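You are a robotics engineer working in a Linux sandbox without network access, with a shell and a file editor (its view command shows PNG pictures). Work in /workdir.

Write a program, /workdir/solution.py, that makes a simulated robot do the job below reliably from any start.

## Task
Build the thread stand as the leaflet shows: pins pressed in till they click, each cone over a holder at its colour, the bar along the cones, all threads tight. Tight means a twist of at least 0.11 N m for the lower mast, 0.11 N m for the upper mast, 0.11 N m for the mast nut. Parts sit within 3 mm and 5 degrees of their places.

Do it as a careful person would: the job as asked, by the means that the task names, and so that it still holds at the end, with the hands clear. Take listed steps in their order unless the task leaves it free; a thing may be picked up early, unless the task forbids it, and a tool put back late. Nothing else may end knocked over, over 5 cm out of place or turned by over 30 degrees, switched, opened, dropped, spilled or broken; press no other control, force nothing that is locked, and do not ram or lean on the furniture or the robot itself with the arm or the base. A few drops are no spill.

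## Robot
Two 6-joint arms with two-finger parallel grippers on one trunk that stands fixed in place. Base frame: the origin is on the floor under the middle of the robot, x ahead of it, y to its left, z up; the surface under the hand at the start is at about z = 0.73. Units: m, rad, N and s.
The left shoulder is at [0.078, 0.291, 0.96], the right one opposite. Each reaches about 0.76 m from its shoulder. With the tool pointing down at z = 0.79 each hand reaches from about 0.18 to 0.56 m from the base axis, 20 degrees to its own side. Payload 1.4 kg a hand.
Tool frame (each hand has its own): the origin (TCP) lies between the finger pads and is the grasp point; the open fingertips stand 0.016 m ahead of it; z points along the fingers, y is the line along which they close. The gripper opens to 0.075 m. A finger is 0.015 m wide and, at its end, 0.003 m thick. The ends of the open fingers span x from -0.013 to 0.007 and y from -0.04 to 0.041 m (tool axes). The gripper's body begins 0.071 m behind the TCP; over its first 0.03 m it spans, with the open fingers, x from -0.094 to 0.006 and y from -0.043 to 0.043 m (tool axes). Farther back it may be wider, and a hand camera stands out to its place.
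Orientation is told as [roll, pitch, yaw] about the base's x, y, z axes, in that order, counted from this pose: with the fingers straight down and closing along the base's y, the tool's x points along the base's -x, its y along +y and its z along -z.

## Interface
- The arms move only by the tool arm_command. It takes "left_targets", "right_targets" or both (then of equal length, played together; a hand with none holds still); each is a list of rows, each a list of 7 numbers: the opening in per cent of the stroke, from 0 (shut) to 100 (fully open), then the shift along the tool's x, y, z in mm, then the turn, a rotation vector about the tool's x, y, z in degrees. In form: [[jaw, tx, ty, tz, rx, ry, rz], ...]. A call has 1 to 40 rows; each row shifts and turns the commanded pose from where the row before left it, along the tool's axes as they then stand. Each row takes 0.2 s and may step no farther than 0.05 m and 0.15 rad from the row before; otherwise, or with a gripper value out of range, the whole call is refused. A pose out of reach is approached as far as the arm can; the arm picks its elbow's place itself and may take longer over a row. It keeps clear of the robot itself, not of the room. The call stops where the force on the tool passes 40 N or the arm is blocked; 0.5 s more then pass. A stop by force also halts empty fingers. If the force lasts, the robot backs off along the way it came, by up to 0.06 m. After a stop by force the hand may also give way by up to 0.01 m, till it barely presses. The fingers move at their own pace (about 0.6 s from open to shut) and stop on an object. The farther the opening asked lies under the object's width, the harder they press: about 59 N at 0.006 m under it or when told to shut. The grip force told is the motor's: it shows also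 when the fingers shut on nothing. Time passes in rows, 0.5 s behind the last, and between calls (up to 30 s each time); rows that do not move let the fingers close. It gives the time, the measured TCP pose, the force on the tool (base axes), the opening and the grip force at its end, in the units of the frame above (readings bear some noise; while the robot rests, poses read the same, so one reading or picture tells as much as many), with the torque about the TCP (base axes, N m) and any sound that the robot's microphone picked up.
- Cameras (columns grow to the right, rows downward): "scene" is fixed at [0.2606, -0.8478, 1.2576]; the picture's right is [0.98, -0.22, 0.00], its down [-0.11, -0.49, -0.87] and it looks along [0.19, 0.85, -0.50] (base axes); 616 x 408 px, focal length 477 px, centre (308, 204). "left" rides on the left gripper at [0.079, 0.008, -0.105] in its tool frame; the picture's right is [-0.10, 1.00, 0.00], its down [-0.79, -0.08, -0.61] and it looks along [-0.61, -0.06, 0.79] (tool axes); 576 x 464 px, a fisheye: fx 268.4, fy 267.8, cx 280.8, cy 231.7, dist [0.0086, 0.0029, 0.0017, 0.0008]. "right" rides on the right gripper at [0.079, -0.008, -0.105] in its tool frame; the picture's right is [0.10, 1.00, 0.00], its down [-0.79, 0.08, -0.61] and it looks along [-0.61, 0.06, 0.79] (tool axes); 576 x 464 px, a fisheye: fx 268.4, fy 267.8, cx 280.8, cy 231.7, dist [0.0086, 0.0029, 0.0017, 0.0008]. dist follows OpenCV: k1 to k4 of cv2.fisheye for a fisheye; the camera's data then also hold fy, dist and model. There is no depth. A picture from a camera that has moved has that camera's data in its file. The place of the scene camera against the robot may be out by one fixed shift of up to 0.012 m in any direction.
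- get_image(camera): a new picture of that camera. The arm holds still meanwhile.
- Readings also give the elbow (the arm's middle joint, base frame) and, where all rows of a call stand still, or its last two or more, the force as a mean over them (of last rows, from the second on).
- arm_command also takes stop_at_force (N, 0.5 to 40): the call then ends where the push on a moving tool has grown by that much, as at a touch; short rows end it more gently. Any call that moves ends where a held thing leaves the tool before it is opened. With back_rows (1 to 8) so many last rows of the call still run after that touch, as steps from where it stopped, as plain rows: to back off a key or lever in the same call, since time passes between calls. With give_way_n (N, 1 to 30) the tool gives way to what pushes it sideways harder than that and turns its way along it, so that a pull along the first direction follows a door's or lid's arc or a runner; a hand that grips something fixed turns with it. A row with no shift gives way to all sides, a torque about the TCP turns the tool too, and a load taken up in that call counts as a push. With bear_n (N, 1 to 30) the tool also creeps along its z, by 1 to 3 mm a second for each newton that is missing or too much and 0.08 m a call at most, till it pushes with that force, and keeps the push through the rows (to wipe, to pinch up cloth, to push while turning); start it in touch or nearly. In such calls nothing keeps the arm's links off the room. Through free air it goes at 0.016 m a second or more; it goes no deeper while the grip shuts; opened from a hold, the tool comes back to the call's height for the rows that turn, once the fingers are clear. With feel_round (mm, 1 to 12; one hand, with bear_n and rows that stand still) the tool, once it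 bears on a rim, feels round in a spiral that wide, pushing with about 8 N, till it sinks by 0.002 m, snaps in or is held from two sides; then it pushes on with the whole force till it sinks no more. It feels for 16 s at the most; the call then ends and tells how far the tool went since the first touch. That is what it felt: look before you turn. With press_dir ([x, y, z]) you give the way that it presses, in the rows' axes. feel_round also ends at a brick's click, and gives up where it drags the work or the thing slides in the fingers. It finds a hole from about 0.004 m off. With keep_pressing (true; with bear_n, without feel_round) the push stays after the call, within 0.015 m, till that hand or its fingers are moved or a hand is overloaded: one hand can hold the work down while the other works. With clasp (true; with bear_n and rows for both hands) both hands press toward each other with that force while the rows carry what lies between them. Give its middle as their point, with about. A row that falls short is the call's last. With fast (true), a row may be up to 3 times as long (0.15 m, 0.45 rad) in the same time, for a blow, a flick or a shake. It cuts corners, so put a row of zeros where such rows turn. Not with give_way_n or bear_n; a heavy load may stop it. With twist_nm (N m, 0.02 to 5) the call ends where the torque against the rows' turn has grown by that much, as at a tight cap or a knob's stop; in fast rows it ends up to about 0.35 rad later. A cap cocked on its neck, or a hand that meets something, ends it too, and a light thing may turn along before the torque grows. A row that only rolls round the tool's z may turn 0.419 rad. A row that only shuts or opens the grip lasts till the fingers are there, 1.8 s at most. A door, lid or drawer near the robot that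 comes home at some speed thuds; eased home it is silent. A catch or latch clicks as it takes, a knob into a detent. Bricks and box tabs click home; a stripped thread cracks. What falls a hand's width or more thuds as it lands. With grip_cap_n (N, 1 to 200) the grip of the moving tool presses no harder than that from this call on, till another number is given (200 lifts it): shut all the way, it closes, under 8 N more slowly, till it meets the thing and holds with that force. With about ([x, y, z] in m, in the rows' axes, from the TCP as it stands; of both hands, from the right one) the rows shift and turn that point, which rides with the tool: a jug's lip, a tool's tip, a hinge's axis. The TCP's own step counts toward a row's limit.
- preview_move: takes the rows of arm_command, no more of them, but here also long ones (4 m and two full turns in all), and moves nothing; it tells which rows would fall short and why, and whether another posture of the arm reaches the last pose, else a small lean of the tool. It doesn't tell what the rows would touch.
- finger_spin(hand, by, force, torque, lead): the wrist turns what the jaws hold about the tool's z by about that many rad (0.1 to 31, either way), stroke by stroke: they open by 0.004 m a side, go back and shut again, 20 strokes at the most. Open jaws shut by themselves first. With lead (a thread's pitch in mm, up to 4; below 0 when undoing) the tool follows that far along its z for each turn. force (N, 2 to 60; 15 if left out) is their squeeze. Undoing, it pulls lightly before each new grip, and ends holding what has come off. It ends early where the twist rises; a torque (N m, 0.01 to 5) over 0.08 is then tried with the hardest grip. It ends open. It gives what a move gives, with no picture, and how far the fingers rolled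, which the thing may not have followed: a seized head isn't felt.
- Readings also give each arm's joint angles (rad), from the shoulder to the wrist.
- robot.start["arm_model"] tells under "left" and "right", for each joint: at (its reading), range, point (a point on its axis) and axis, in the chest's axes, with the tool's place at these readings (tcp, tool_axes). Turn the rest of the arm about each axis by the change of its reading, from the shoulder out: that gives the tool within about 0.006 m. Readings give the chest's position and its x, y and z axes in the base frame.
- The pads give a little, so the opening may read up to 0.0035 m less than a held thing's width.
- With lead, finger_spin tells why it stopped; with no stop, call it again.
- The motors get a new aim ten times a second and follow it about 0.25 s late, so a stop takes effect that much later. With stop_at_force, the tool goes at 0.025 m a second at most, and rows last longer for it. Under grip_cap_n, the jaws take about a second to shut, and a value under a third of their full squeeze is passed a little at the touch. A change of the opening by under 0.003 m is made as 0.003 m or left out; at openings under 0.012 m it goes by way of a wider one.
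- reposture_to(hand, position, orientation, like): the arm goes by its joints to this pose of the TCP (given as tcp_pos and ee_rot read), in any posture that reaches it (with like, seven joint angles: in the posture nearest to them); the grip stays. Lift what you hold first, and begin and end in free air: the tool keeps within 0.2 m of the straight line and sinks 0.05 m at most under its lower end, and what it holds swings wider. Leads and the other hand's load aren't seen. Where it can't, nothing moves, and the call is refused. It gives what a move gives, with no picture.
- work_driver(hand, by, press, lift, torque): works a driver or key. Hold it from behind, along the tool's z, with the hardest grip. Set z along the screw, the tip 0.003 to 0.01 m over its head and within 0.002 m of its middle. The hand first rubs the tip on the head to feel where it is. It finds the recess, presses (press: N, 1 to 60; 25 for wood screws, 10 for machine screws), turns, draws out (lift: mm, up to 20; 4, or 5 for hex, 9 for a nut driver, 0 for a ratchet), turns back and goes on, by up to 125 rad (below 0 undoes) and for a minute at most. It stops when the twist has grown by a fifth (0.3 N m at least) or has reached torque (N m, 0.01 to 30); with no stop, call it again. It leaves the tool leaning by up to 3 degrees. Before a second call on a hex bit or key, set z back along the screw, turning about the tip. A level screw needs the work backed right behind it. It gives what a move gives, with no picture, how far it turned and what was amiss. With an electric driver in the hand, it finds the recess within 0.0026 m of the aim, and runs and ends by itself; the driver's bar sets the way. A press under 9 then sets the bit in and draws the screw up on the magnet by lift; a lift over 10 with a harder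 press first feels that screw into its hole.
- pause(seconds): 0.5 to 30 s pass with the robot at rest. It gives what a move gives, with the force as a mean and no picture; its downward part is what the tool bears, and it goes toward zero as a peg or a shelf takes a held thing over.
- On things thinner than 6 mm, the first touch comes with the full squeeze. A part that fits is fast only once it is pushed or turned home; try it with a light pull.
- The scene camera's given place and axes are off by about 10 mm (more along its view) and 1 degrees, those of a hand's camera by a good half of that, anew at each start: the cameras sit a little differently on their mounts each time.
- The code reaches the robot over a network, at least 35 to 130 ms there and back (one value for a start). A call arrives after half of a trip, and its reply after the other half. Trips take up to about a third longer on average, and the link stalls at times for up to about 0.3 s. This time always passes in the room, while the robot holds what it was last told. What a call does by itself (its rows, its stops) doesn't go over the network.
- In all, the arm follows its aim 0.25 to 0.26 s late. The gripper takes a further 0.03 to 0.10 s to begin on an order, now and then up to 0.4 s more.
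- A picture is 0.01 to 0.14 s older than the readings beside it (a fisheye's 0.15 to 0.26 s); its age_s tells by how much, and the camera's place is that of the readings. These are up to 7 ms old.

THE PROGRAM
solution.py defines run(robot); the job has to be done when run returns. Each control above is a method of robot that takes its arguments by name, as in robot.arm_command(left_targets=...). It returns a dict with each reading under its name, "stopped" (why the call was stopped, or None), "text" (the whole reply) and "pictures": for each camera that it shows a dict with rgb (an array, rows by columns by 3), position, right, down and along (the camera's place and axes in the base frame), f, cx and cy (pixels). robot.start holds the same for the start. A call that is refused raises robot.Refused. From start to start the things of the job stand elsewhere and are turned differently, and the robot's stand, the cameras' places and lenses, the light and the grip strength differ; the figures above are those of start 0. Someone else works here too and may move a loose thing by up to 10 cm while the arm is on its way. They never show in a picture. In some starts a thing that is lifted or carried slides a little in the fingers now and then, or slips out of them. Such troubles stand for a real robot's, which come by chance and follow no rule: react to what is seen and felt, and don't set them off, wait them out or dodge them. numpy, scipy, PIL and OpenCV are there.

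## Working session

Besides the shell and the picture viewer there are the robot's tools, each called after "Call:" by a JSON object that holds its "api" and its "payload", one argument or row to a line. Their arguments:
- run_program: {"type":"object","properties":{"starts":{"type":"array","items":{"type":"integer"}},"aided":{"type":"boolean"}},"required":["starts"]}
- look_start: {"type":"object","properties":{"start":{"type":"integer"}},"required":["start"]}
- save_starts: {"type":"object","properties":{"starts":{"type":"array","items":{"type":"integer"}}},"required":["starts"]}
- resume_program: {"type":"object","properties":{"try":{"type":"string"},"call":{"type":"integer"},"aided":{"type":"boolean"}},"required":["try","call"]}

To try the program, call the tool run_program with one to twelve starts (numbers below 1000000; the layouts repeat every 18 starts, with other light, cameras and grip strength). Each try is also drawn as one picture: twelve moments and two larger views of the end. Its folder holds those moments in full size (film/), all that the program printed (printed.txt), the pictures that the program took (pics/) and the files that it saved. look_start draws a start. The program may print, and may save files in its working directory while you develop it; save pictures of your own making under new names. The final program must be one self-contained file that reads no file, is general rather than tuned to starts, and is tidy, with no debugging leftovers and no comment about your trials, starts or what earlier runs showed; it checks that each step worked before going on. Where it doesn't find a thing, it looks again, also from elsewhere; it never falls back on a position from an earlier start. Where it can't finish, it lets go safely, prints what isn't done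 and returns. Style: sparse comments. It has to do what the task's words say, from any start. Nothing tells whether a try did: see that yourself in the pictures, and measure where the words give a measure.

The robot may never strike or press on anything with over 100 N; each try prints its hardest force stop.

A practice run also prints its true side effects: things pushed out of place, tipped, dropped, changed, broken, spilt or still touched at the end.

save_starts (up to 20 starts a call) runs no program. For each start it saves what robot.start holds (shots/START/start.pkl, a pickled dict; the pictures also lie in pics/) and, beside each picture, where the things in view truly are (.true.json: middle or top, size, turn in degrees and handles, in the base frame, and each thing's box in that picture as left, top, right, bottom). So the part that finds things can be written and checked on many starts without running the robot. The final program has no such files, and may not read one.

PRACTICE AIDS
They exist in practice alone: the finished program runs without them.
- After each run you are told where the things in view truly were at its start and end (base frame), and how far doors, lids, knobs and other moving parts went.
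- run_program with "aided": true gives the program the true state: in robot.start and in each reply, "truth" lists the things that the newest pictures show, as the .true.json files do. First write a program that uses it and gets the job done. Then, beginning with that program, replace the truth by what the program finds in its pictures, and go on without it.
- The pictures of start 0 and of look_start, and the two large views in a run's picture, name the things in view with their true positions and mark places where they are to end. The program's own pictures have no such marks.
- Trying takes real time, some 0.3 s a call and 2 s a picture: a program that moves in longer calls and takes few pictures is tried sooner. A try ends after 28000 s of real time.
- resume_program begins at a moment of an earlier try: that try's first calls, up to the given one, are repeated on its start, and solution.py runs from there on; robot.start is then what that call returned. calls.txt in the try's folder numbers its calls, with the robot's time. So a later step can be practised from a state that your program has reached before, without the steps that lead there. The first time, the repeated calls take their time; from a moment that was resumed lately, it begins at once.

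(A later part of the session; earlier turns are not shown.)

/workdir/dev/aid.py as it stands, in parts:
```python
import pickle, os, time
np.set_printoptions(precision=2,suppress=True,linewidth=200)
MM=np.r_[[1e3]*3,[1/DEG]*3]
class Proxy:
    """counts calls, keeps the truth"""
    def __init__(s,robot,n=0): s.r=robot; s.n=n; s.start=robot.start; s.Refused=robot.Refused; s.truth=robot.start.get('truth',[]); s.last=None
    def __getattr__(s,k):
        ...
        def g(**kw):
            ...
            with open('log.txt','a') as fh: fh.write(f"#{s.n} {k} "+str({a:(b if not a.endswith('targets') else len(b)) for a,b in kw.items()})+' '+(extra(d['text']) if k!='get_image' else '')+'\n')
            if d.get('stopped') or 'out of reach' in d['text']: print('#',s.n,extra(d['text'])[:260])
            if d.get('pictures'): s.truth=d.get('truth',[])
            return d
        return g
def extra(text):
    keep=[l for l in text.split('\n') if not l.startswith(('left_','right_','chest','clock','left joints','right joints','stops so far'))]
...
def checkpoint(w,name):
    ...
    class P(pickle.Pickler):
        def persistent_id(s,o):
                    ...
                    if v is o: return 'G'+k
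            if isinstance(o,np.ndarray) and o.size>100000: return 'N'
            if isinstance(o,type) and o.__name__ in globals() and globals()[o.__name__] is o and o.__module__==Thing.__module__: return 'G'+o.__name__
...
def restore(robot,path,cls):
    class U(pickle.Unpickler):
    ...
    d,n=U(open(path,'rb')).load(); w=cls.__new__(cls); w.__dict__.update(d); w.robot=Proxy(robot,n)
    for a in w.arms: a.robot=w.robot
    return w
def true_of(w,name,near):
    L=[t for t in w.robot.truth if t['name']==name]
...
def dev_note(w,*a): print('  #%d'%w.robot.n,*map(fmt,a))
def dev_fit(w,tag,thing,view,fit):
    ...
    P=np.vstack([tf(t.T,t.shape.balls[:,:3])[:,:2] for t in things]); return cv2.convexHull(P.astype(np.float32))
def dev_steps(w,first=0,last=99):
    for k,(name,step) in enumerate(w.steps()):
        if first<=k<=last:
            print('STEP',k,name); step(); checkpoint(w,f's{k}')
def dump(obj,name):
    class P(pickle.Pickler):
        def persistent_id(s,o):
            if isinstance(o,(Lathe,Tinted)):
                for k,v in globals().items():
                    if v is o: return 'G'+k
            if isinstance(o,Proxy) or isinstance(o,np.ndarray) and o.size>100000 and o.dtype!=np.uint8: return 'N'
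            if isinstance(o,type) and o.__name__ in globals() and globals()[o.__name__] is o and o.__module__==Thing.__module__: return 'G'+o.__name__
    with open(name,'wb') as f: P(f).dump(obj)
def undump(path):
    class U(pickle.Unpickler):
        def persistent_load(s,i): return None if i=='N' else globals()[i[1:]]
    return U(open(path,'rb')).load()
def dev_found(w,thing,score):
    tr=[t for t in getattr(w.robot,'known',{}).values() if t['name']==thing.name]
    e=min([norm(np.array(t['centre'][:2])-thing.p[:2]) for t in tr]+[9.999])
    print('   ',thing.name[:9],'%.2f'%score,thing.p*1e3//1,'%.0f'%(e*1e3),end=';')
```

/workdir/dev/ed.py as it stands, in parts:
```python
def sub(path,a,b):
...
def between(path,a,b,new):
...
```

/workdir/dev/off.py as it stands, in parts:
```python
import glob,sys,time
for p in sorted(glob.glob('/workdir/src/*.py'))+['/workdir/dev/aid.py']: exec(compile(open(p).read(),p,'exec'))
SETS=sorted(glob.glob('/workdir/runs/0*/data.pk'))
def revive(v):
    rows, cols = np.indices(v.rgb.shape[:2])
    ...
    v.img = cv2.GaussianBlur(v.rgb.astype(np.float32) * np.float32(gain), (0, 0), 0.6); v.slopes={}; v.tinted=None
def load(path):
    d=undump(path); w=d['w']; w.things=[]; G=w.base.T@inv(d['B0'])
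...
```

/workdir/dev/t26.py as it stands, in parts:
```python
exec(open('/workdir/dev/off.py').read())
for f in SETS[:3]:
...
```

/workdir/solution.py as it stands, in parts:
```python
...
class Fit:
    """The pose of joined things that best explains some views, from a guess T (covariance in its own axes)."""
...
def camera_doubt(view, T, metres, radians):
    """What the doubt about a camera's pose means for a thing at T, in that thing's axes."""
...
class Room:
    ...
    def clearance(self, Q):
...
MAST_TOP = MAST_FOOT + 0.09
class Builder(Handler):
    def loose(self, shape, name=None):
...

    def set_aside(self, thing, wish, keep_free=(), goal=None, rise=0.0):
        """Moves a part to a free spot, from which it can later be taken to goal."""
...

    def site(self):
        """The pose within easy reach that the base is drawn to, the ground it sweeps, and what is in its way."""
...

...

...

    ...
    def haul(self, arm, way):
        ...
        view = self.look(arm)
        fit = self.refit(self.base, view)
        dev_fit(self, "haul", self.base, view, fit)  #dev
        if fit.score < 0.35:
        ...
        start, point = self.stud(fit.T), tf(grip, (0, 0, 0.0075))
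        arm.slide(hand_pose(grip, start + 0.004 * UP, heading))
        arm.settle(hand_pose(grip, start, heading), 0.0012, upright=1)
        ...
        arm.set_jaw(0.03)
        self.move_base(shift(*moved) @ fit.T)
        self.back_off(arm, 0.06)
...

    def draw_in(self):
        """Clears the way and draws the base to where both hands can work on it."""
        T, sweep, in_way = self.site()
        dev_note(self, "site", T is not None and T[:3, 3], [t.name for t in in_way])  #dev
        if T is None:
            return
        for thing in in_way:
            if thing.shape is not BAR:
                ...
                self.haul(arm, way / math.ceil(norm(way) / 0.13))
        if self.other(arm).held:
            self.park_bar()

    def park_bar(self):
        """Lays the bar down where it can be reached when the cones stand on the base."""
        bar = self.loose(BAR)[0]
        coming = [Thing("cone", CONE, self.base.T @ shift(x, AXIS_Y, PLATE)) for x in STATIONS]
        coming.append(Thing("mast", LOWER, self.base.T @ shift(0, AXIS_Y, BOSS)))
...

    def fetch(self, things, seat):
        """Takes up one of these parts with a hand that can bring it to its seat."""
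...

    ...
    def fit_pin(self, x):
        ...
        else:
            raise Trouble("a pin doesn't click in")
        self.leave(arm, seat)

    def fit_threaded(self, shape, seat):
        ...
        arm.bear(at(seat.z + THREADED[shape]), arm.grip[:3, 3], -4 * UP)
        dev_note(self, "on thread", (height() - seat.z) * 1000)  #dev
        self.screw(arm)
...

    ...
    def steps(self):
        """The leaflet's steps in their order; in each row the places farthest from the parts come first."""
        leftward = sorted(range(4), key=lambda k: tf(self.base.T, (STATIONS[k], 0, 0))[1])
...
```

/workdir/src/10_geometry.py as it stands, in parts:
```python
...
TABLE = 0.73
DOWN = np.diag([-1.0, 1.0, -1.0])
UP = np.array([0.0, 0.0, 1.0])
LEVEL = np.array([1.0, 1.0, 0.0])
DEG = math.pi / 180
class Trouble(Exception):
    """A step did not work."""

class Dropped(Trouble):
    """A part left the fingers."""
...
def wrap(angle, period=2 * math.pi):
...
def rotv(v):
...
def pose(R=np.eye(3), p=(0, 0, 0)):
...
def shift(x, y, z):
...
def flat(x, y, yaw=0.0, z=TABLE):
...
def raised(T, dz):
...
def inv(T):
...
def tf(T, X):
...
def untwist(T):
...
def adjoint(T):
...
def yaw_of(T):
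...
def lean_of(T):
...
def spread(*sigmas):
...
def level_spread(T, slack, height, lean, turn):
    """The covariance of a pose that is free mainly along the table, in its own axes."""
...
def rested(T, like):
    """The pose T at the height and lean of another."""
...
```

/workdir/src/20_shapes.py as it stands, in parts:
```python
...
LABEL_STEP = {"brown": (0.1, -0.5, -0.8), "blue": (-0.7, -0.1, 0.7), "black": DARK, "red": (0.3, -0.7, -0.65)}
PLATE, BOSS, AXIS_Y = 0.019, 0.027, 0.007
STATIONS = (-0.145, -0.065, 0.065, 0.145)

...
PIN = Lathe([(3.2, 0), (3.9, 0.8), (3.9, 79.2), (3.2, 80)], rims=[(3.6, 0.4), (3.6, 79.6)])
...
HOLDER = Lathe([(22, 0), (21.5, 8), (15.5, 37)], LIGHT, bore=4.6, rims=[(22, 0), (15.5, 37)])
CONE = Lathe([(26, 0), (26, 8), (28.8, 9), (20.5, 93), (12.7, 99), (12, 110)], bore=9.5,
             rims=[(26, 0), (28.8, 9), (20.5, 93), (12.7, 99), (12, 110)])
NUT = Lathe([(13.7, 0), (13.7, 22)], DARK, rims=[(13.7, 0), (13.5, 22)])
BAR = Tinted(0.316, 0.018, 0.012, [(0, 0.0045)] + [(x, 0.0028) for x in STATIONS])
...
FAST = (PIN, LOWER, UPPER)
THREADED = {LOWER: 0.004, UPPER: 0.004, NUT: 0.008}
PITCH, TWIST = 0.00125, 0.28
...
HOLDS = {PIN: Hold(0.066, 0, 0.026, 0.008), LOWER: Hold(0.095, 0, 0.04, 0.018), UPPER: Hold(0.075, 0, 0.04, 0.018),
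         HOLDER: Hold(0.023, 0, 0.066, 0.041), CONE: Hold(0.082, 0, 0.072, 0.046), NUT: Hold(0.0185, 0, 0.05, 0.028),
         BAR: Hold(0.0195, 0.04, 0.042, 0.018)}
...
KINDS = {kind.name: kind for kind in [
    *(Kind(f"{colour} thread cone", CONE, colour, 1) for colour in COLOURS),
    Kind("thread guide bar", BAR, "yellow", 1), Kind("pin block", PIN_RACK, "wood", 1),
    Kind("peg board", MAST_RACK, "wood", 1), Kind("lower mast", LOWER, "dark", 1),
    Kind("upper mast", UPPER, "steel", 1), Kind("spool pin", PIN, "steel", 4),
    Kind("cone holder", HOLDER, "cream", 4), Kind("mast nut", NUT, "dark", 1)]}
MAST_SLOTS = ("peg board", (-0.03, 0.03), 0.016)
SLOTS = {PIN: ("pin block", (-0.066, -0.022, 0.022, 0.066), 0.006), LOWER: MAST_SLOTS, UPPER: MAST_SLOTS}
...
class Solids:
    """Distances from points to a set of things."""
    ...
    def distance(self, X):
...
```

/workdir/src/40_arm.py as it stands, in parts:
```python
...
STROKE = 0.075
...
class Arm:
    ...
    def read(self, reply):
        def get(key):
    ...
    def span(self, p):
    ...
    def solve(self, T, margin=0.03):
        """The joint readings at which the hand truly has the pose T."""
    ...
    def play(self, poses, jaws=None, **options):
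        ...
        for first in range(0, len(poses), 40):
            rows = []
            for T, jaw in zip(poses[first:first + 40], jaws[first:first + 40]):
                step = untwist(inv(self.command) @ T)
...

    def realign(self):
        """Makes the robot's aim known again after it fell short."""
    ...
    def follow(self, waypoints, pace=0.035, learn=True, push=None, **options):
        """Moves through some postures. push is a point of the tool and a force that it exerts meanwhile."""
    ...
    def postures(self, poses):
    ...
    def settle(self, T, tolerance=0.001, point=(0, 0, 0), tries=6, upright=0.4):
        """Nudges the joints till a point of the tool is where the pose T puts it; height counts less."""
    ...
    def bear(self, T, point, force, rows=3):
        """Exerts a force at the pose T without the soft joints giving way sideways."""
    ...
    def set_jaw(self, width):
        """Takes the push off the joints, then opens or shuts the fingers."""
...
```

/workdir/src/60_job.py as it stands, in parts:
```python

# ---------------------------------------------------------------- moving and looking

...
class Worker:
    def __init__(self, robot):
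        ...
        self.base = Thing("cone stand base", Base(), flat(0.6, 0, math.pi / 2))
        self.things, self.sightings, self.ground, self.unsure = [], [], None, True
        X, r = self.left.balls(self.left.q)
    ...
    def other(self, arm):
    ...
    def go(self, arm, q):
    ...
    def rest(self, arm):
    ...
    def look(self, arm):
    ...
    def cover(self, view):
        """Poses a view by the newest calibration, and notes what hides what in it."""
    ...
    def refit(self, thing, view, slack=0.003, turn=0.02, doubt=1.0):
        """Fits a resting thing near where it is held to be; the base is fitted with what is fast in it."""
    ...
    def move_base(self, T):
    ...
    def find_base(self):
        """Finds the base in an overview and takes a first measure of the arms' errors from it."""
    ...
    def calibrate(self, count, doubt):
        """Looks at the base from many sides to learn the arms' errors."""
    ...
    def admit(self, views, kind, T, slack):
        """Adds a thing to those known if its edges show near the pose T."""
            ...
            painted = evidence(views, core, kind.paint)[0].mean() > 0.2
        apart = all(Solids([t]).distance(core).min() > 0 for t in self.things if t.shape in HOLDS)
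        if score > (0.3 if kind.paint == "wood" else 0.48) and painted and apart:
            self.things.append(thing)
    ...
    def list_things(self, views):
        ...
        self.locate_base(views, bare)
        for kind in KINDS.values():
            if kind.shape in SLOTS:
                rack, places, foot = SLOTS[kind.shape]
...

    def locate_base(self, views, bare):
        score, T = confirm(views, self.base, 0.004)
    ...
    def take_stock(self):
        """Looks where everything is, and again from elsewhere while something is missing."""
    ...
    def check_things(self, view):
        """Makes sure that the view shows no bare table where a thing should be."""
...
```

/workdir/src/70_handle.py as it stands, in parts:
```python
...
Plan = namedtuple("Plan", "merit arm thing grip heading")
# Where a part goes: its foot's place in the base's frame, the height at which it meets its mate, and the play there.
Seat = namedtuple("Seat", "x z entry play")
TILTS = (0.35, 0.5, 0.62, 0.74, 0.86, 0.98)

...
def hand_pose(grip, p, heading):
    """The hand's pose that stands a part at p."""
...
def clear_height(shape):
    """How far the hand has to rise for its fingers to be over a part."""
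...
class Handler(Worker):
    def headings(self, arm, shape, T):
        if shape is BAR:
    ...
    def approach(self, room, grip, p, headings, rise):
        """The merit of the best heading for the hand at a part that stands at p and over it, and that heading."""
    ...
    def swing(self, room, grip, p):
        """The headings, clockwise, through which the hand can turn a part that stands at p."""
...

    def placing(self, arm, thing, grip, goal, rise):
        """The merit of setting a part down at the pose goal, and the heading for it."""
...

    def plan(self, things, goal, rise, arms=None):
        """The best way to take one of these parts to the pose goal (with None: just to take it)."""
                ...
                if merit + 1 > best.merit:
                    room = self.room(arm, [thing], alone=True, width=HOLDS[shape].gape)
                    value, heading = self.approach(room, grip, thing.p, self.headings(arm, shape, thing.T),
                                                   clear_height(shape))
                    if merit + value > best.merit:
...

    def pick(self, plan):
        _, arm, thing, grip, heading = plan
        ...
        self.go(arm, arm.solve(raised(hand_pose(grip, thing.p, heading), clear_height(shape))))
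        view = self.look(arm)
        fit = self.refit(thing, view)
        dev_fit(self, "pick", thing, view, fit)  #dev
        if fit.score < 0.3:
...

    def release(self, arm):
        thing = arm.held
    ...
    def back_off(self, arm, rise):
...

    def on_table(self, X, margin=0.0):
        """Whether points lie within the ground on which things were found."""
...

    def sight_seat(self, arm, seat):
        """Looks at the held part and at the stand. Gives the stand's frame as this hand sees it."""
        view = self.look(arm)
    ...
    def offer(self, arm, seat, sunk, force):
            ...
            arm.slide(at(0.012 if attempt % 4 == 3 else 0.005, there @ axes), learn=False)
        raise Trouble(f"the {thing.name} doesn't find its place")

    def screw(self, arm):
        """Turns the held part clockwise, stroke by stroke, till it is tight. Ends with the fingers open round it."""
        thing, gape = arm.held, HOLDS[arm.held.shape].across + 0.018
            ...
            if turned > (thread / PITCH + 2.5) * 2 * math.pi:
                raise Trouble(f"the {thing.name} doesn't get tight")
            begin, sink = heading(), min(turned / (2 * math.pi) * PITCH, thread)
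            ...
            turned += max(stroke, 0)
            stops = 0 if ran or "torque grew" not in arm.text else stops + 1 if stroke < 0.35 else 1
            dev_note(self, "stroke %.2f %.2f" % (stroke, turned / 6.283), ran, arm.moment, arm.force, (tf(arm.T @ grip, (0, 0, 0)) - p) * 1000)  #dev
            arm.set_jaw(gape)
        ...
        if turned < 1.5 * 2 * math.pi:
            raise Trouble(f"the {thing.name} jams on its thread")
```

```bash
cd /workdir; cp -r src /workdir/dev/src_bak1; python3 - <<'EOF'
import sys; sys.path.insert(0,'dev')
from ed import *
between('src/40_arm.py','''            rows = []
''','    def realign(self):','''            part, rows = poses[first:first + 40], []
            for before, T, jaw in zip([self.command] + part, part, jaws[first:]):
                step = untwist(inv(before) @ T)
                rows.append([float(np.clip(jaw / STROKE * 100, 0, 100)), *map(float, step[:3] * 1000),
                             *map(float, step[3:] / DEG)])
            try:
                self.read(self.robot.arm_command(**{self.name + "_targets": rows}, **options))
            except self.robot.Refused as refusal:
                raise Trouble(f"a move of the {self.name} arm was refused: {refusal}") from refusal
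            self.command, self.jaw = T, jaw
            ran, lost = not self.stopped and "out of reach" not in self.text, "left the tool" in self.text
            if not ran:
                if "now the measured one" not in self.text:
                    self.realign()
                self.command = self.reading
            if self.held and not self.jaw and (lost or not self.holds(self.held.shape)):
                name, self.held = self.held.name, None
                raise Trouble(f"the {name} slipped out of the {self.name} hand")
            if not ran:
                return False
        return True

    def holds(self, shape):
        return -0.0065 < self.width - HOLDS[shape].across < 0.003 + 0.007 * (shape in (CONE, HOLDER))

''')
between('src/10_geometry.py','class Dropped','# ------','')
between('src/70_handle.py','    def placing(self','    def plan(self','''    def room_at(self, arm, thing, p, **hand):
        """The room for a hand with a part at p, without the part and what it is fitted onto."""
        mates = [t for t in self.things if t.seat is not None and t.shape is not CONE and norm((t.p - p)[:2]) < 0.01]
        return self.room(arm, [thing, *mates], **{"alone": True, "width": HOLDS[thing.shape].gape, "load": False, **hand})

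    def placing(self, arm, thing, grip, goal, rise):
        """The merit of setting a part down at the pose goal, and the heading for it."""
        room = self.room_at(arm, thing, goal[:3, 3])
        merit, heading = self.approach(room, grip, goal[:3, 3], self.headings(arm, thing.shape, goal), rise)
        if heading is not None and thing.shape in THREADED and goal[2, 3] > TABLE + PLATE:
            first, last = self.swing(room, grip, goal[:3, 3])
            merit = merit - max(1.8 - (first - last), 0) if first - last > 0.6 else -np.inf
        return merit, heading

''')
sub('src/70_handle.py','''                    room = self.room(arm, [thing], alone=True, width=HOLDS[shape].gape)
                    value, heading = self.approach(room, grip, thing.p, self.headings(arm, shape, thing.T),
                                                   clear_height(shape))''','''                    value, heading = self.approach(self.room_at(arm, thing, thing.p), grip, thing.p,
                                                   self.headings(arm, shape, thing.T), clear_height(shape))''')
between('src/70_handle.py','    def pick(self','    def release(self','''    def sight(self, thing, view):
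        """Where a resting thing is, as the hand that took this view sees it."""
        fit = self.refit(thing, view)
        if fit.score < 0.5:
            wide = self.refit(thing, view, 0.009, 0.05)
            fit = wide if wide.score > fit.score + 0.1 else fit
        dev_fit(self, "sight", thing, view, fit)  #dev
        if fit.score < 0.3:
            raise Trouble(f"the {thing.name} isn't where it was")
        return fit.T

    def grasp(self, plan):
        _, arm, thing, grip, heading = plan
        shape, hold = thing.shape, HOLDS[thing.shape]
        self.rest(self.other(arm))
        arm.jaw = hold.gape
        self.go(arm, arm.solve(raised(hand_pose(grip, thing.p, heading), clear_height(shape))))
        view = self.look(arm)
        self.check_things(view)
        T = self.sight(thing, view)
        if shape is BAR:
            heading += wrap(yaw_of(T) - heading, math.pi)
        thing.T = flat(*T[:2, 3], heading, T[2, 3])
        T = thing.T @ inv(grip)
        arm.slide(raised(T, 0.004))
        arm.settle(T, 0.0013, upright=0.8)
        arm.set_jaw(0)
        dev_note(self, "gripped", arm.width * 1000, arm.squeeze, untwist(inv(T) @ arm.T) * MM)  #dev
        if not arm.holds(shape):
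            arm.set_jaw(hold.gape)
            raise Trouble(f"the fingers missed the {thing.name}")
        found = inv(arm.T) @ thing.T
        pitch = untwist(found @ inv(grip))[4]
        arm.held, arm.grip = thing, pose(rotv([0, pitch, 0]) @ grip[:3, :3], found[:3, 3] * (1, 0, 1))

    def pick(self, plan):
        self.grasp(plan)
        plan.arm.slide(raised(plan.arm.T, 0.035 if plan.thing.shape is PIN else 0.028), learn=False)

    def regard_held(self, arm, view):
        """Measures how the part sits in the fingers."""
        thing, best = arm.held, None
        A = adjoint(inv(arm.grip))
        for slide, turn in ((0.0012, 0.015), (0.006, 0.08), (0.008, 0.25)):
            cov = A @ spread(slide, 0.0005, slide, 0.004, turn, 0.004) @ A.T
            fit = Fit([view], [thing], arm.T @ arm.grip, cov)
            best = fit if best is None or fit.score > best.score + 0.08 else best
        dev_fit(self, "held", thing, view, best)  #dev
        if best.score > 0.25:
            thing.T, arm.grip = best.T, inv(arm.T) @ best.T

''')
between('src/70_handle.py','''        view = self.look(arm)
        fit = self.refit(thing, view)
        dev_fit(self, "put"''','    def on_table','''        thing.T = rested(self.sight(thing, self.look(arm)), thing.T)

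''')
between('src/70_handle.py','    def sight_seat(self',None,'')
sub('src/70_handle.py','''# Where a part goes: its foot's place in the base's frame, the height at which it meets its mate, and the play there.
Seat = namedtuple("Seat", "x z entry play")
''','')
s=open('/workdir/src/70_handle.py').read().rstrip()+'\n'; open('/workdir/src/70_handle.py','w').write(s)
s=open('/workdir/src/80_build.py').read()
a=s.index('    def set_aside('); b=s.index('    def site('); c=s.index('    def fetch(')
open('/workdir/src/70_handle.py','a').write('\n'+s[a:b].rstrip()+'\n')
open('/workdir/src/75_haul.py','w').write('''

# ---------------------------------------------------------------- bringing the base within reach

class Hauler(Handler):
    def stud(self, T=None):
        return tf(self.base.T if T is None else T, (0, AXIS_Y, BOSS))

'''+s[b:c].rstrip()+'\n')
sub('src/70_handle.py','''    def headings(self''','''    def loose(self, name):
        return [t for t in self.things if t.name == name and t.seat is None]

    def headings(self''')
sub('src/20_shapes.py','PLATE, BOSS, AXIS_Y = 0.019, 0.027, 0.007\n','PLATE, BOSS, MAST_JOINT, MAST_TOP, AXIS_Y = 0.019, 0.027, 0.137, 0.227, 0.007\n')
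between('src/75_haul.py','''        fit = self.refit(self.base, view)
''','''        arm.slide(hand_pose(grip, start + 0.004''','''        self.check_things(view)
        frame = self.sight(self.base, view)
        start, point = self.stud(frame), tf(grip, (0, 0, 0.0075))
''')
between('src/75_haul.py','        self.move_base(shift(*moved) @ fit.T)','    def draw_in','''        self.move_base(shift(*moved) @ frame)
        self.back_off(arm, 0.06)
        self.move_base(self.sight(self.base, self.look(arm)))

''')
between('src/75_haul.py','    def draw_in','        for thing in in_way:','''    def draw_in(self):
        """Clears the way and draws the base to where both hands can work on it."""
        T, sweep, in_way = self.site()
        dev_note(self, "site", T is not None and T[:3, 3], [t.name for t in in_way])  #dev
        if T is None:
            return
''')
sub('src/75_haul.py','''        if self.other(arm).held:
            self.park_bar()
''','')
sub('src/75_haul.py','''        bar = self.loose(BAR)[0]
''','''        bar = self.left.held or self.right.held
        if not bar:
            return
''')
sub('src/60_job.py','''    def locate_base(self, views, bare):''','''    def locate_base(self, views, bare):''')
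sub('src/60_job.py','''        for kind in KINDS.values():
            if kind.shape in SLOTS:''','''        if self.pending and not (self.left.held or self.right.held):
            name, seat = self.pending
            for rise in (0, 0.003, 0.006, 0.009) if KINDS[name].shape in (PIN, *THREADED) else (0,):
                self.admit(views, KINDS[name], self.base.T @ shift(seat.x, AXIS_Y, seat.z + rise), 0.0015)
        for kind in KINDS.values():
            if kind.shape in SLOTS:''')
sub('src/60_job.py','self.things, self.sightings, self.ground, self.unsure = [], [], None, True','self.things, self.sightings, self.ground, self.pending, self.unsure = [], [], None, None, True')
sub('src/60_job.py','''        apart = all(Solids([t]).distance(core).min() > 0 for t in self.things if t.shape in HOLDS)''','''        apart = all(Solids([t]).distance(core).min() > 0 for t in self.things
                    if t.shape in HOLDS and (t.seat is None or t.shape is thing.shape))''')
EOF
cat > src/80_build.py <<'EOF'


# ---------------------------------------------------------------- the job

# Where a part goes: its foot's place in the base's frame, the height at which it meets its mate, and the play there.
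Seat = namedtuple("Seat", "x z entry play")
PIN_FOOT = PLATE - 0.012


class Mating:
    """A held part at its mate. Heights count from origin, which lies on the mate's axis under the base."""

    def __init__(self, arm, origin, heading):
        self.arm, self.origin, self.heading, self.spot = arm, origin, heading, np.zeros(3)

    @property
    def foot(self):
        return self.arm.grip[:3, 3]

    @property
    def place(self):
        return tf(self.arm.T, self.foot) - self.origin

    def at(self, z):
        return hand_pose(self.arm.grip, self.origin + self.spot + z * UP, self.heading)

    def press(self, z, force):
        self.arm.bear(self.at(z), self.foot, -force * UP)


class Builder(Hauler):
    turned = 0.0

    def sight_seat(self, arm, seat, heading):
        """Looks at the held part and at the stand."""
        view = self.look(arm)
        self.regard_held(arm, view)
        self.cover(view)
        frame = self.sight(self.base, view)
        if arm.held.shape is BAR:
            heading += wrap(yaw_of(frame) - heading, math.pi)
        return Mating(arm, tf(frame, (seat.x, AXIS_Y, seat.entry)) - seat.entry * UP, heading)

    def offer(self, arm, seat):
        """Brings the held part onto its mate, trying the likeliest spots in turn till it sinks."""
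        thing, over = arm.held, seat.entry - seat.z + 0.015
        goal, force = self.base.T @ shift(seat.x, AXIS_Y, seat.z), 6.5 if arm.held.shape is PIN else 4.3
        heading = self.placing(arm, thing, arm.grip, goal, over)[1]
        if heading is None:
            self.set_aside(thing, self.handy, (), goal, over)
            raise Trouble(f"the {thing.name} has to be taken anew")
        axes = rotv([0, 0, heading])[:, :2]
        peek = axes[:, 1] * 0.035 * (thing.shape is BAR) * (1 if arm is self.right else -1)
        self.rest(self.other(arm))
        self.go(arm, arm.solve(hand_pose(arm.grip, goal[:3, 3] + over * UP + peek, heading)))

        grid = np.mgrid[-0.007:0.0071:0.0005, -0.005:0.0051:0.0005].reshape(2, -1).T
        chance = np.exp(-0.5 * ((grid / (0.002, 0.0012)) ** 2).sum(1))
        catch = 1 / (1 + (norm(grid[:, None] - grid, axis=-1) / seat.play) ** 6)
        aim, drift, sunk = np.zeros(2), np.array([-0.0005, 0]), seat.entry - 0.003
        for attempt in range(12):
            if attempt % 4 == 0:
                mating = self.sight_seat(arm, seat, heading)
            mating.spot = axes @ (aim - drift)
            if attempt == 0:
                arm.slide(mating.at(seat.entry + 0.009))
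            arm.slide(mating.at(seat.entry + 0.0035))
            arm.settle(mating.at(seat.entry + 0.0025), min(0.4 * seat.play, 0.002), mating.foot, tries=4)
            arm.slide(mating.at(seat.entry - 0.002), 0.002, learn=False)
            for push in (0.6 * force, force):
                if mating.place[2] > sunk:
                    mating.press(sunk, push)
            there, mating.spot = mating.place @ axes, mating.place * LEVEL
            dev_note(self, "peck", attempt, aim * 1000, there * 1000, (mating.place[2] - seat.entry) * 1000, arm.force[2])  #dev
            if mating.place[2] < sunk:
                return mating
            chance *= 1 - 0.85 * catch[norm(grid - there, axis=1).argmin()]
            drift += 0.3 * (there - aim)
            aim = grid[(catch @ chance).argmax()]
            arm.slide(mating.at(seat.entry + (0.012 if attempt % 4 == 3 else 0.005)), learn=False)
        raise Trouble(f"the {thing.name} doesn't find its place")

    def handy(self, p):
        return max(arm.span(p) for arm in self.arms)

    def on_mate(self, thing, seat):
        x, y, z = tf(inv(self.base.T), thing.p)
        return math.hypot(x - seat.x, y - AXIS_Y) < 0.006 + seat.play and seat.z - 0.005 < z < seat.entry - 0.003

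    def bring(self, name, seat):
        """Gets a part of this name into a hand and onto its mate."""
        goal, rise = self.base.T @ shift(seat.x, AXIS_Y, seat.z), seat.entry - seat.z + 0.015
        for arm in self.arms:
            if arm.held and arm.held.name == name:
                return self.offer(arm, seat)
            if arm.held:
                self.set_aside(arm.held, self.handy)
        parts = self.loose(name)
        if not parts:
            raise Trouble(f"the {name} isn't in sight")
        begun = [t for t in parts if self.on_mate(t, seat)]
        plan = self.plan(begun or parts, goal, rise)
        dev_note(self, "plan", plan.merit, plan.arm and (plan.arm.name, plan.thing.name, lean_of(plan.grip @ pose(DOWN)), plan.heading))  #dev
        if plan.merit < 0.3 and not begun and parts[0].shape not in FAST:
            part = max(parts, key=lambda t: self.plan([t], None, 0).merit)
            self.set_aside(part, self.handy, (), goal, rise)
            plan = self.plan([part], goal, rise)
        if plan.arm is None:
            raise Trouble(f"the {name} can't be taken to its place")
        if not begun:
            self.turned = 0.0
            self.pick(plan)
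            return self.offer(plan.arm, seat)
        self.grasp(plan)
        if plan.thing.shape in (CONE, BAR):
            plan.arm.slide(raised(plan.arm.T, 0.005), 0.004, learn=False)
            return self.sight_seat(plan.arm, seat, plan.heading)
        return Mating(plan.arm, plan.thing.p * LEVEL + TABLE * UP, plan.heading)

    def press_in(self, mating):
        for force in (9, 12, 14, 16, 18, 21, 24):
            mating.press(mating.place[2] - 0.002, force)
            dev_note(self, "press", force, mating.place * 1000, mating.arm.force)  #dev
            if "snap" in mating.arm.text or "click" in mating.arm.text:
                return
        raise Trouble("a pin doesn't click in")

    def screw_on(self, mating, seat):
        """Turns the held part clockwise, stroke by stroke, till it is tight. Ends with the fingers open round it."""
        arm, thing = mating.arm, mating.arm.held
        thread, gape = THREADED[thing.shape], HOLDS[thing.shape].across + 0.018
        mating.press(seat.z + thread, 4)
        dev_note(self, "on thread", (mating.place[2] - seat.z) * 1000)  #dev
        p, grip, before = mating.origin + mating.place, arm.grip @ shift(0, 0, -0.002 * (thing.shape is NUT)), self.turned
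        first, last = self.swing(self.room_at(arm, thing, p, alone=False, width=gape), grip, p)
        middle, stops = (first + last) / 2, 0

        def heading():
            return middle + wrap(yaw_of(arm.T @ grip) - middle)

        def arc(end, sink):
            begin = heading()
            return arm.postures([hand_pose(grip, p - sink * UP, h)
                                 for h in np.linspace(begin, end, int(abs(end - begin) / 0.12) + 2)[1:]])

        while stops < 2:
            if self.turned - before > thread / PITCH + 2.5:
                raise Trouble(f"the {thing.name} doesn't get tight")
            begin, sink = heading(), min(self.turned * PITCH, thread) - min(before * PITCH, thread)
            ran = arm.follow(arc(last, sink + 0.002 * (thing.shape is NUT and self.turned == before)), 0.03,
                             push=(grip[:3, 3], -1.0 * UP), twist_nm=TWIST)
            stroke = begin - heading()
            self.turned += max(stroke, 0) / (2 * math.pi)
            stops = 0 if ran or "torque grew" not in arm.text else stops + 1 if stroke < 0.35 else 1
            if not ran or self.turned - before < 0.6: dev_note(self, "stroke %.2f %.2f" % (stroke, self.turned), ran, arm.moment, arm.force, (tf(arm.T @ grip, (0, 0, 0)) - p) * 1000)  #dev
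            arm.set_jaw(gape)
            back = [first, max(middle + 0.25, min(heading(), first)), middle][stops]
            arm.follow(arc(back, sink), 0.04)
            if stops < 2:
                arm.settle(hand_pose(grip, p - sink * UP, back), 0.003 if thing.shape is NUT else 0.004, tries=2, upright=1)
                arm.set_jaw(0)
        if self.turned < thread / PITCH - 1.2:
            raise Trouble(f"the {thing.name} jams on its thread")

    def let_down(self, mating, seat):
        arm = mating.arm
        if arm.held.shape is CONE:
            mating.spot = np.zeros(3)
        arm.slide(mating.at(seat.z + 0.004), 0.006, learn=False)
        if arm.held.shape is CONE:
            arm.settle(mating.at(seat.z + 0.002), 0.0007, mating.foot, tries=4)
        for force in (2, 4):
            if force == 2 or mating.place[2] > seat.z + 0.002:
                mating.press(seat.z - 0.001, force)
            dev_note(self, "down", (mating.place - seat.z * UP) * 1000, arm.force)  #dev

    def examine(self, thing, view, seat):
        """How well a part shows at its seat, and how far it is off: along the table and turned."""
        frame = self.refit(self.base, view, 0.002, 0.01)
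        T = (frame.T if frame.score > 0.3 else self.base.T) @ seat
        cov = level_spread(T, 0.002, 0.0003, 0.003, 0.05)
        fit = Fit([view], [thing], T, cov + camera_doubt(view, T, 0.0003, 0.001))
        off = untwist(inv(T) @ fit.T)
        dev_fit(self, "left %.2f %s" % (frame.score, off * MM), thing, view, fit)  #dev
        return fit.score, off

    def mount(self, name, seat):
        """One step of the leaflet."""
        shape, place = KINDS[name].shape, shift(seat.x, AXIS_Y, seat.z)
        if any(t.name == name and t.seat is not None and np.allclose(t.seat, place) for t in self.things):
            return
        self.pending = name, seat
        for tries_left in (2, 1, 0):
            mating = self.bring(name, seat)
            arm, thing = mating.arm, mating.arm.held
            if shape is PIN:
                self.press_in(mating)
            elif shape in THREADED:
                self.screw_on(mating, seat)
            else:
                self.let_down(mating, seat)
            self.release(arm)
            thing.T = self.base.T @ place
            self.base.shape.filled |= {k for k, x in enumerate(STATIONS) if x == seat.x}
            score, off = self.examine(thing, self.look(arm), place)
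            if score < 0.25 or shape is HOLDER and norm(off[:2]) > 0.004:
                raise Trouble(f"the {name} isn't seen in its place")
            if not tries_left or not (shape is CONE and norm(off[:2]) > 0.0018 or shape is BAR and abs(off[5]) > 2 * DEG):
                break
            thing.T = thing.T @ flat(off[0], off[1], off[5], 0)
        thing.seat, self.pending = place, None
        self.move_base(self.base.T)

    def steps(self):
        """The leaflet's steps in their order; in each row the places farthest from the parts come first."""
        leftward = sorted(range(4), key=lambda k: tf(self.base.T, (STATIONS[k], 0, 0))[1])
        pin_top = PIN_FOOT + PIN.height
        return [*(("spool pin", Seat(STATIONS[k], PIN_FOOT, PLATE, 0.0016)) for k in leftward),
                ("lower mast", Seat(0, BOSS, BOSS + 0.012, 0.0022)),
                ("upper mast", Seat(0, MAST_JOINT, MAST_JOINT + 0.012, 0.0022)),
                *(("cone holder", Seat(STATIONS[k], PLATE, pin_top, 0.0018)) for k in leftward),
                *((f"{self.base.shape.order[k]} thread cone", Seat(STATIONS[k], PLATE, pin_top, 0.006))
                  for k in leftward[::-1]),
                ("thread guide bar", Seat(0, MAST_TOP, MAST_TOP + 0.026, 0.0014)),
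                ("mast nut", Seat(0, MAST_TOP + 0.012, MAST_TOP + 0.026, 0.0022))]

    def stand_back(self):
        """Gets the hands out of whatever they were doing; a part that isn't on its mate stays in its hand."""
        for arm in self.arms:
            if arm.held:
                arm.held.T = arm.T @ arm.grip
            if arm.held and (arm.jaw or self.pending and self.on_mate(arm.held, self.pending[1])):
                self.release(arm)
            elif self.room(arm).clearance(arm.q)[0] < 0.02:
                if not arm.held and arm.jaw < 0.02:
                    arm.set_jaw(min(arm.width + 0.02, STROKE))
                self.back_off(arm, 0.05)

    def persist(self, action, *arguments):
        """Does a step; after any trouble it stands back, looks at everything anew and tries again."""
        for attempt in range(6):
            try:
                if attempt:
                    self.stand_back()
                    if self.ground is not None:
                        self.take_stock()
                return action(*arguments)
            except Trouble as trouble:
                print(f"Trouble: {trouble}.")
                dev_trouble(self)  #dev
        raise Trouble("trying again didn't help")

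    def get_bearings(self):
        self.find_base()
        self.calibrate(6, 3)
        self.take_stock()

    def finish(self):
        self.stand_back()
        for arm in self.arms:
            if arm.held:
                self.set_aside(arm.held, lambda p: norm(p - arm.T[:3, 3]))
        for arm in self.arms:
            self.rest(arm)

    def build(self):
        """Gives the parts that could not be fitted."""
        todo = None
        try:
            self.persist(self.get_bearings)
            dev_mark(self, "bearings")  #dev
            self.persist(self.draw_in)
            self.persist(self.park_bar)
            dev_mark(self, "drawn")  #dev
            self.persist(self.calibrate, 5, 1.5)
            self.persist(self.take_stock)
            todo = self.steps()
            while todo:
                dev_mark(self, "s%d" % (16 - len(todo)), todo[0][0])  #dev
                self.persist(self.mount, *todo[0])
                todo.pop(0)
        except Trouble as trouble:
            print(f"Giving up: {trouble}.")
        try:
            self.finish()
        except Trouble as trouble:
            print(f"The hands are not at rest: {trouble}.")
        return ["all parts"] if todo is None else [name for name, _ in todo]


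def run(robot):
    robot = Proxy(robot)  #dev
    left = Builder(robot).build()
    print("Not fitted: " + ", ".join(left) + "." if left else "The thread stand is built.")
EOF
python3 - <<'EOF'
import sys; sys.path.insert(0,'/workdir/dev')
from ed import *
sub('dev/aid.py',"if d.get('pictures'): s.truth=d.get('truth',[])","""if d.get('pictures'):
                s.truth=d.get('truth',[]); names={t['name'] for t in s.truth}
                s.known.update({(t['name'],tuple(t['centre'])):t for t in s.truth})
            if 'heard' in d['text'] and 'snap' not in d['text']: print('#',s.n,extra(d['text'])[:260])""")
sub('dev/aid.py',"s.last=None","s.last=None; s.known={}")
sub('dev/aid.py',"if d.get('stopped') or 'out of reach' in d['text']: print","if (d.get('stopped') and 'torque grew' not in d['text']) or 'out of reach' in d['text']: print")
sub('dev/aid.py',"if isinstance(o,np.ndarray) and o.size>100000: return 'N'","if isinstance(o,np.ndarray) and o.size>100000 and o.dtype!=np.uint8: return 'N'")
sub('dev/aid.py',"    for a in w.arms: a.robot=w.robot\n","    for a in w.arms: a.robot=w.robot\n    for s in w.sightings: revive(s.view)\n")
between('dev/aid.py','def dev_steps','def dump','''def dev_steps(w,first=0,last=99):
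    for k,step in enumerate(w.steps()):
        if first<=k<=last:
            dev_mark(w,f's{k}',step[0]); w.persist(w.mount,*step)
def dev_mark(w,name,*a):
    print('\\nMARK',name,*a,'t=%.0f'%(w.robot.last or {}).get('clock',0),end=' ')
    S=w.sightings
    if name[0]=='s': w.sightings=[]
    checkpoint(w,name); w.sightings=S
def dev_trouble(w):
    import traceback
    print('   at',' < '.join('%s:%d'%(f.name,f.lineno) for f in traceback.extract_tb(sys.exc_info()[2])[::-1]),'#',w.robot.n)
    w.robot.get_image(camera='scene')
    print('   truth',[(t['name'],t['centre'],t['tilt']) for t in w.robot.truth if t['tilt']>2])
def revive(v):
    rows, cols = np.indices(v.rgb.shape[:2])
    v.inside = np.hypot(cols - v.c[0], rows - v.c[1]) < 280
    v.inside[:3] = v.inside[-3:] = v.inside[:, :3] = v.inside[:, -3:] = False
    gain = 170 / max(np.percentile(v.rgb[v.inside], 90), 30)
    v.img = cv2.GaussianBlur(v.rgb.astype(np.float32) * np.float32(gain), (0, 0), 0.6); v.slopes={}; v.tinted=None
''')
sub('dev/aid.py','import pickle, os, time','import pickle, os, time, sys')
between('dev/off.py','def revive','def load','')
EOF
cat > dev/e15.py <<'EOF'
def run(robot):
    w=Builder(Proxy(robot))
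    w.persist(w.get_bearings); dev_mark(w,'bearings')
    w.draw_in(); w.park_bar(); dev_mark(w,'drawn')
EOF
python3 dev/build.py aid.py e15.py; python3 -m pyflakes solution.py 2>/dev/null | head
```

```text
(no output)
```

Call:
{"api": "run_program", "payload": {
  "starts": [36,41],
  "aided": true
}}

```text
start 36: the program ran to its end; ended at 224 s after 137 calls; force stops 0; side effects: none; picture: runs/027_start36/film.png
truly, at the start (base frame, m): cone stand base middle [0.63, -0.038, 0.749], turned 85.0 degrees; cone holder middle [0.468, 0.385, 0.748], turned 102.0 degrees; brown thread cone middle [0.496, -0.423, 0.785], turned -168.0 degrees; cone holder middle [0.334, 0.197, 0.748], turned -62.0 degrees; blue thread cone middle [0.327, -0.35, 0.785], turned 153.0 degrees; cone holder middle [0.296, 0.125, 0.748], turned -77.0 degrees; black thread cone middle [0.56, -0.321, 0.785], turned -21.0 degrees; cone holder middle [0.342, -0.003, 0.748], turned -175.0 degrees; red thread cone middle [0.393, -0.447, 0.785], turned 16.0 degrees; thread guide bar middle [0.432, -0.061, 0.736], turned -84.0 degrees; spool pin middle [0.47, 0.312, 0.776], turned -14.0 degrees; spool pin middle [0.46, 0.269, 0.776], turned -14.0 degrees; spool pin middle [0.449, 0.227, 0.776], turned -14.0 degrees; spool pin middle [0.439, 0.184, 0.776], turned -14.0 degrees; lower mast middle [0.551, 0.269, 0.807], turned 25.0 degrees; upper mast middle [0.576, 0.215, 0.804], turned 25.0 degrees
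truly, at the end (base frame, m): cone stand base middle [0.436, -0.061, 0.749], turned 89.0 degrees; cone holder middle [0.468, 0.385, 0.748], turned 102.0 degrees; brown thread cone middle [0.496, -0.423, 0.785], turned -168.0 degrees; cone holder middle [0.334, 0.197, 0.748], turned -62.0 degrees; blue thread cone middle [0.327, -0.35, 0.785], turned 153.0 degrees; cone holder middle [0.296, 0.125, 0.748], turned -77.0 degrees; black thread cone middle [0.56, -0.321, 0.785], turned -21.0 degrees; cone holder middle [0.342, -0.003, 0.748], turned -175.0 degrees; red thread cone middle [0.393, -0.447, 0.785], turned 16.0 degrees; thread guide bar middle [0.565, -0.109, 0.736], turned -106.0 degrees; spool pin middle [0.47, 0.312, 0.776], turned -14.0 degrees; spool pin middle [0.46, 0.269, 0.776], turned -14.0 degrees; spool pin middle [0.449, 0.227, 0.776], turned -14.0 degrees; spool pin middle [0.439, 0.184, 0.776], turned -14.0 degrees; lower mast middle [0.551, 0.269, 0.807], turned 25.0 degrees; upper mast middle [0.576, 0.215, 0.804], turned 25.0 degrees
.02  0.18] score 0.72 n 289 share 0.91 ([0.63, -0.038], 0.73, 85.0, 0)
  #93 pull 7.3 [-1.16 -3.63  0.  ] 3.36 [17.8 -5.  -7.4] 0.01
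  #94 pull 8.7 [-1.83 -4.57  0.  ] 3.38 [16.6 -2.1 -6.9] 0.01
  #95 pull 10.1 [-3.76 -4.97  0.  ] 3.33 [ 9.9  3.2 -6.3] 0.01
  #96 pull 11.0 [-8.92 -5.81  0.  ] 3.64 [16. -2. -8.] 0.01
  #97 pull 11.9 [-15.22  -6.98   0.  ] 3.93 [17.7 -1.9 -7.4] 0.01
  #98 pull 12.5 [-24.05  -8.77   0.  ] 4.07 [14.2 -0.1 -7.2] 0.01
  #99 pull 12.9 [-34.98 -10.79   0.  ] 4.18 [15.9 -0.4 -7.2] 0.01
  #100 pull 13.3 [-45.83 -12.88   0.  ] 4.54 [19.7 -4.8 -9. ] 0.01
  #101 pull 13.8 [-55.9  -14.49   0.  ] 4.23 [13.5  1.4 -7.5] 0.01
  #102 pull 14.1 [-67.17 -16.37   0.  ] 4.47 [17.6 -1.3 -7.1] 0.01
  #103 pull 14.4 [-79.69 -17.91   0.  ] 4.73 [19.  -4.2 -9.6] 0.01
  #104 pull 14.7 [-92.04 -18.42   0.  ] 4.28 [15.1 -1.  -6.9] 0.01
  #107 sight cone stand base [ 3.59 -1.25  1.77  0.01  0.12  0.6 ] score 0.65 n 265 share 0.84 ([0.54, -0.049], 0.73, 86.0, 0)
  #109 sight cone stand base [ 2.38 -0.43  0.99  0.03  0.    0.2 ] score 0.68 n 263 share 0.83 ([0.54, -0.049], 0.73, 86.0, 0)
  #114 pull 7.4 [ 0.04 -5.28  0.  ] 6.27 [10.3 -1.7 -4.3] 0.01
  #115 pull 8.6 [-3.32 -6.09  0.  ] 6.07 [ 1.3  7.6 -5.5] 0.01
  #116 pull 10.0 [-3.62 -6.54  0.  ] 6.51 [12.3  0.9 -5.5] 0.01
  #117 pull 11.3 [-5.89 -6.61  0.  ] 6.53 [15.9 -1.7 -5.9] 0.01
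  #118 pull 12.1 [-12.89  -8.1    0.  ] 6.64 [13.1  1.5 -4.8] 0.01
  #119 pull 12.8 [-20.38  -9.7    0.  ] 7.05 [15.8 -0.7 -4.4] 0.01
  #120 pull 13.3 [-30.99 -11.99   0.  ] 6.96 [16.  -2.5 -5.7] 0.01
  #121 pull 13.5 [-43.74 -13.76   0.  ] 6.74 [10.5  5.2 -3.9] 0.01
  #122 pull 13.7 [-56.77 -15.71   0.  ] 7.38 [19.1 -3.3 -7.5] 0.01
  #123 pull 14.0 [-68.71 -17.63   0.  ] 7.09 [15.7 -1.2 -5.6] 0.01
  #124 pull 14.1 [-82.18 -19.47   0.  ] 7.01 [15.9 -0.6 -5.8] 0.01
  #125 pull 14.0 [-98.8 -20.2   0. ] 6.98 [12.   1.4 -5.2] 0.01
  #126 pull 14.2 [-106.69  -18.78    0.  ] 6.64 [15.1 -3.1 -5.6] 0.01
  #129 sight cone stand base [ 2.38 -2.34  2.07 -0.1   0.11  3.26] score 0.74 n 263 share 0.83 ([0.436, -0.061], 0.73, 89.0, 0)
  #129 aside thread guide bar 0.93 6 (array([ 0.57, -0.1 ,  0.73]), 1.3089969389957472, 'right')
  #132 held thread guide bar [0.02 0.11 0.14 0.   0.13 0.07] score 0.96 n 95 share 0.60 ([0.567, -0.111], 0.759, -106.0, 0)
  #137 sight thread guide bar [ 0.97 -0.29  0.48 -0.   -0.03  0.06] score 0.96 n 138 share 0.87 ([0.565, -0.109], 0.73, -106.0, 0)

MARK drawn t=0 checkpoint drawn call 137 real 148 cpu 22

start 41: the program ran to its end; ended at 279 s after 169 calls; force stops 0; side effects: none; picture: runs/027_start41/film.png
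truly, at the start (base frame, m): cone stand base middle [0.697, 0.01, 0.749], turned 80.0 degrees; cone holder middle [0.531, 0.475, 0.748], turned 3.0 degrees; brown thread cone middle [0.686, -0.323, 0.785], turned -114.0 degrees; cone holder middle [0.453, 0.385, 0.748], turned -88.0 degrees; blue thread cone middle [0.424, -0.221, 0.785], turned -15.0 degrees; cone holder middle [0.447, 0.247, 0.748], turned -95.0 degrees; black thread cone middle [0.604, -0.275, 0.785], turned -90.0 degrees; cone holder middle [0.411, 0.041, 0.748], turned -84.0 degrees; red thread cone middle [0.527, -0.441, 0.785], turned 166.0 degrees; thread guide bar middle [0.496, -0.087, 0.736], turned -87.0 degrees; spool pin middle [0.534, 0.366, 0.776], turned 2.0 degrees; spool pin middle [0.536, 0.322, 0.776], turned 2.0 degrees; spool pin middle [0.537, 0.278, 0.776], turned 2.0 degrees; spool pin middle [0.539, 0.234, 0.776], turned 2.0 degrees; lower mast middle [0.652, 0.324, 0.807], turned 27.0 degrees; upper mast middle [0.68, 0.271, 0.804], turned 27.0 degrees
truly, at the end (base frame, m): cone stand base middle [0.48, -0.016, 0.749], turned 83.0 degrees; cone holder middle [0.531, 0.475, 0.748], turned 3.0 degrees; brown thread cone middle [0.686, -0.323, 0.785], turned -114.0 degrees; cone holder middle [0.453, 0.385, 0.748], turned -88.0 degrees; blue thread cone middle [0.45, -0.273, 0.785], turned -24.0 degrees; cone holder middle [0.447, 0.247, 0.748], turned -95.0 degrees; black thread cone middle [0.604, -0.275, 0.785], turned -90.0 degrees; cone holder middle [0.524, -0.298, 0.748], turned -113.0 degrees; red thread cone middle [0.527, -0.441, 0.785], turned 166.0 degrees; thread guide bar middle [0.577, -0.098, 0.736], turned -105.0 degrees; spool pin middle [0.534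, 0.366, 0.776], turned 2.0 degrees; spool pin middle [0.536, 0.322, 0.776], turned 2.0 degrees; spool pin middle [0.539, 0.234, 0.776], turned 2.0 degrees; lower mast middle [0.652, 0.324, 0.807], turned 27.0 degrees; upper mast middle [0.68, 0.271, 0.804], turned 27.0 degrees; mast nut middle [0.598, 0.251, 0.741], turned -72.0 degrees
3  0.  ] 5.75 [16.  -2.4 -7.1] 0.01
  #126 pull 9.3 [-11.39  -2.89   0.  ] 5.99 [17.  -1.  -6.6] 0.01
  #127 pull 10.3 [-17.03  -3.35   0.  ] 6.11 [16.2 -0.5 -7.3] 0.01
  #128 pull 11.0 [-24.65  -3.93   0.  ] 6.08 [11.   3.3 -5. ] 0.01
  #129 pull 11.8 [-31.94  -4.62   0.  ] 6.85 [19.3 -0.8 -7.5] 0.01
  #130 pull 12.5 [-39.49  -5.99   0.  ] 6.58 [15.9  1.3 -6.1] 0.01
  #131 pull 13.2 [-47.63  -7.11   0.  ] 6.71 [16.4  1.7 -8. ] 0.01
  #132 pull 13.7 [-56.91  -8.73   0.  ] 6.60 [15.4  1.4 -7.7] 0.01
  #133 pull 14.3 [-66.42 -10.33   0.  ] 7.17 [15.8  2.2 -7.9] 0.01
  #134 pull 14.8 [-76.62 -12.32   0.  ] 7.06 [14.5  2.7 -7.8] 0.01
  #135 pull 15.1 [-88.43 -13.82   0.  ] 7.32 [16.3  0.5 -7.3] 0.01
  #136 pull 15.5 [-99.11 -15.06   0.  ] 6.92 [15.6  0.9 -7.6] 0.01
  #137 pull 15.8 [-111.2  -15.4    0. ] 7.00 [14.3  0.2 -7.4] 0.01
  #140 sight cone stand base [ 3.09 -1.57  1.21 -0.02  0.11  1.95] score 0.74 n 253 share 0.80 ([0.588, -0.002], 0.73, 82.0, 0)
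  #142 sight cone stand base [ 1.59 -0.67  0.85 -0.02  0.04  0.14] score 0.77 n 282 share 0.89 ([0.588, -0.002], 0.73, 82.0, 0)
  #146 pull 7.0 [-4.52 -1.29  0.  ] 5.36 [15.1 -2.6 -5.5] 0.01
  #147 pull 8.4 [-5.76 -1.55  0.  ] 5.07 [16.5 -1.5 -4.9] 0.01
  #148 pull 9.8 [-6.64 -1.51  0.  ] 5.08 [ 9.6  2.3 -6.2] 0.01
  #149 pull 11.0 [-9.59 -1.99  0.  ] 5.07 [12.9  0.4 -5.3] 0.01
  #150 pull 11.7 [-17.43  -2.91   0.  ] 5.34 [16.1 -0.8 -6.4] 0.01
  #151 pull 12.4 [-25.99  -3.64   0.  ] 5.36 [16.6 -0.4 -5.9] 0.01
  #152 pull 12.8 [-36.62  -4.63   0.  ] 5.82 [16.8 -0.4 -6.5] 0.01
  #153 pull 13.0 [-49.27  -6.16   0.  ] 5.87 [14.  -0.5 -5.5] 0.01
  #154 pull 13.3 [-61.61  -7.49   0.  ] 5.58 [13.4  2.2 -5.2] 0.01
  #155 pull 13.4 [-75.08  -9.36   0.  ] 5.86 [15.5  0.4 -6.3] 0.01
  #156 pull 13.5 [-89.5  -11.25   0.  ] 6.08 [14.8 -0.2 -6. ] 0.01
  #157 pull 13.6 [-103.47  -13.32    0.  ] 6.16 [15.4  0.8 -5.5] 0.01
  #158 pull 13.7 [-114.17  -14.56    0.  ] 6.10 [15.4  0.7 -6.3] 0.01
  #161 sight cone stand base [ 0.49 -6.47  2.12 -0.17  0.09 -0.04] score 0.81 n 298 share 0.94 ([0.48, -0.016], 0.73, 83.0, 0)
  #161 aside thread guide bar 0.93 1 (array([ 0.57, -0.1 ,  0.73]), 1.3089969389957472, 'right')
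  #164 held thread guide bar [-0.32 -0.04  0.48 -0.   -0.15  0.1 ] score 0.96 n 80 share 0.51 ([0.579, -0.101], 0.757, -105.0, 0)
  #169 sight thread guide bar [ 1.1   0.13  1.97  0.01 -0.24  0.09] score 0.96 n 138 share 0.87 ([0.577, -0.098], 0.73, -105.0, 0)

MARK drawn t=0 checkpoint drawn call 169 real 182 cpu 22
```

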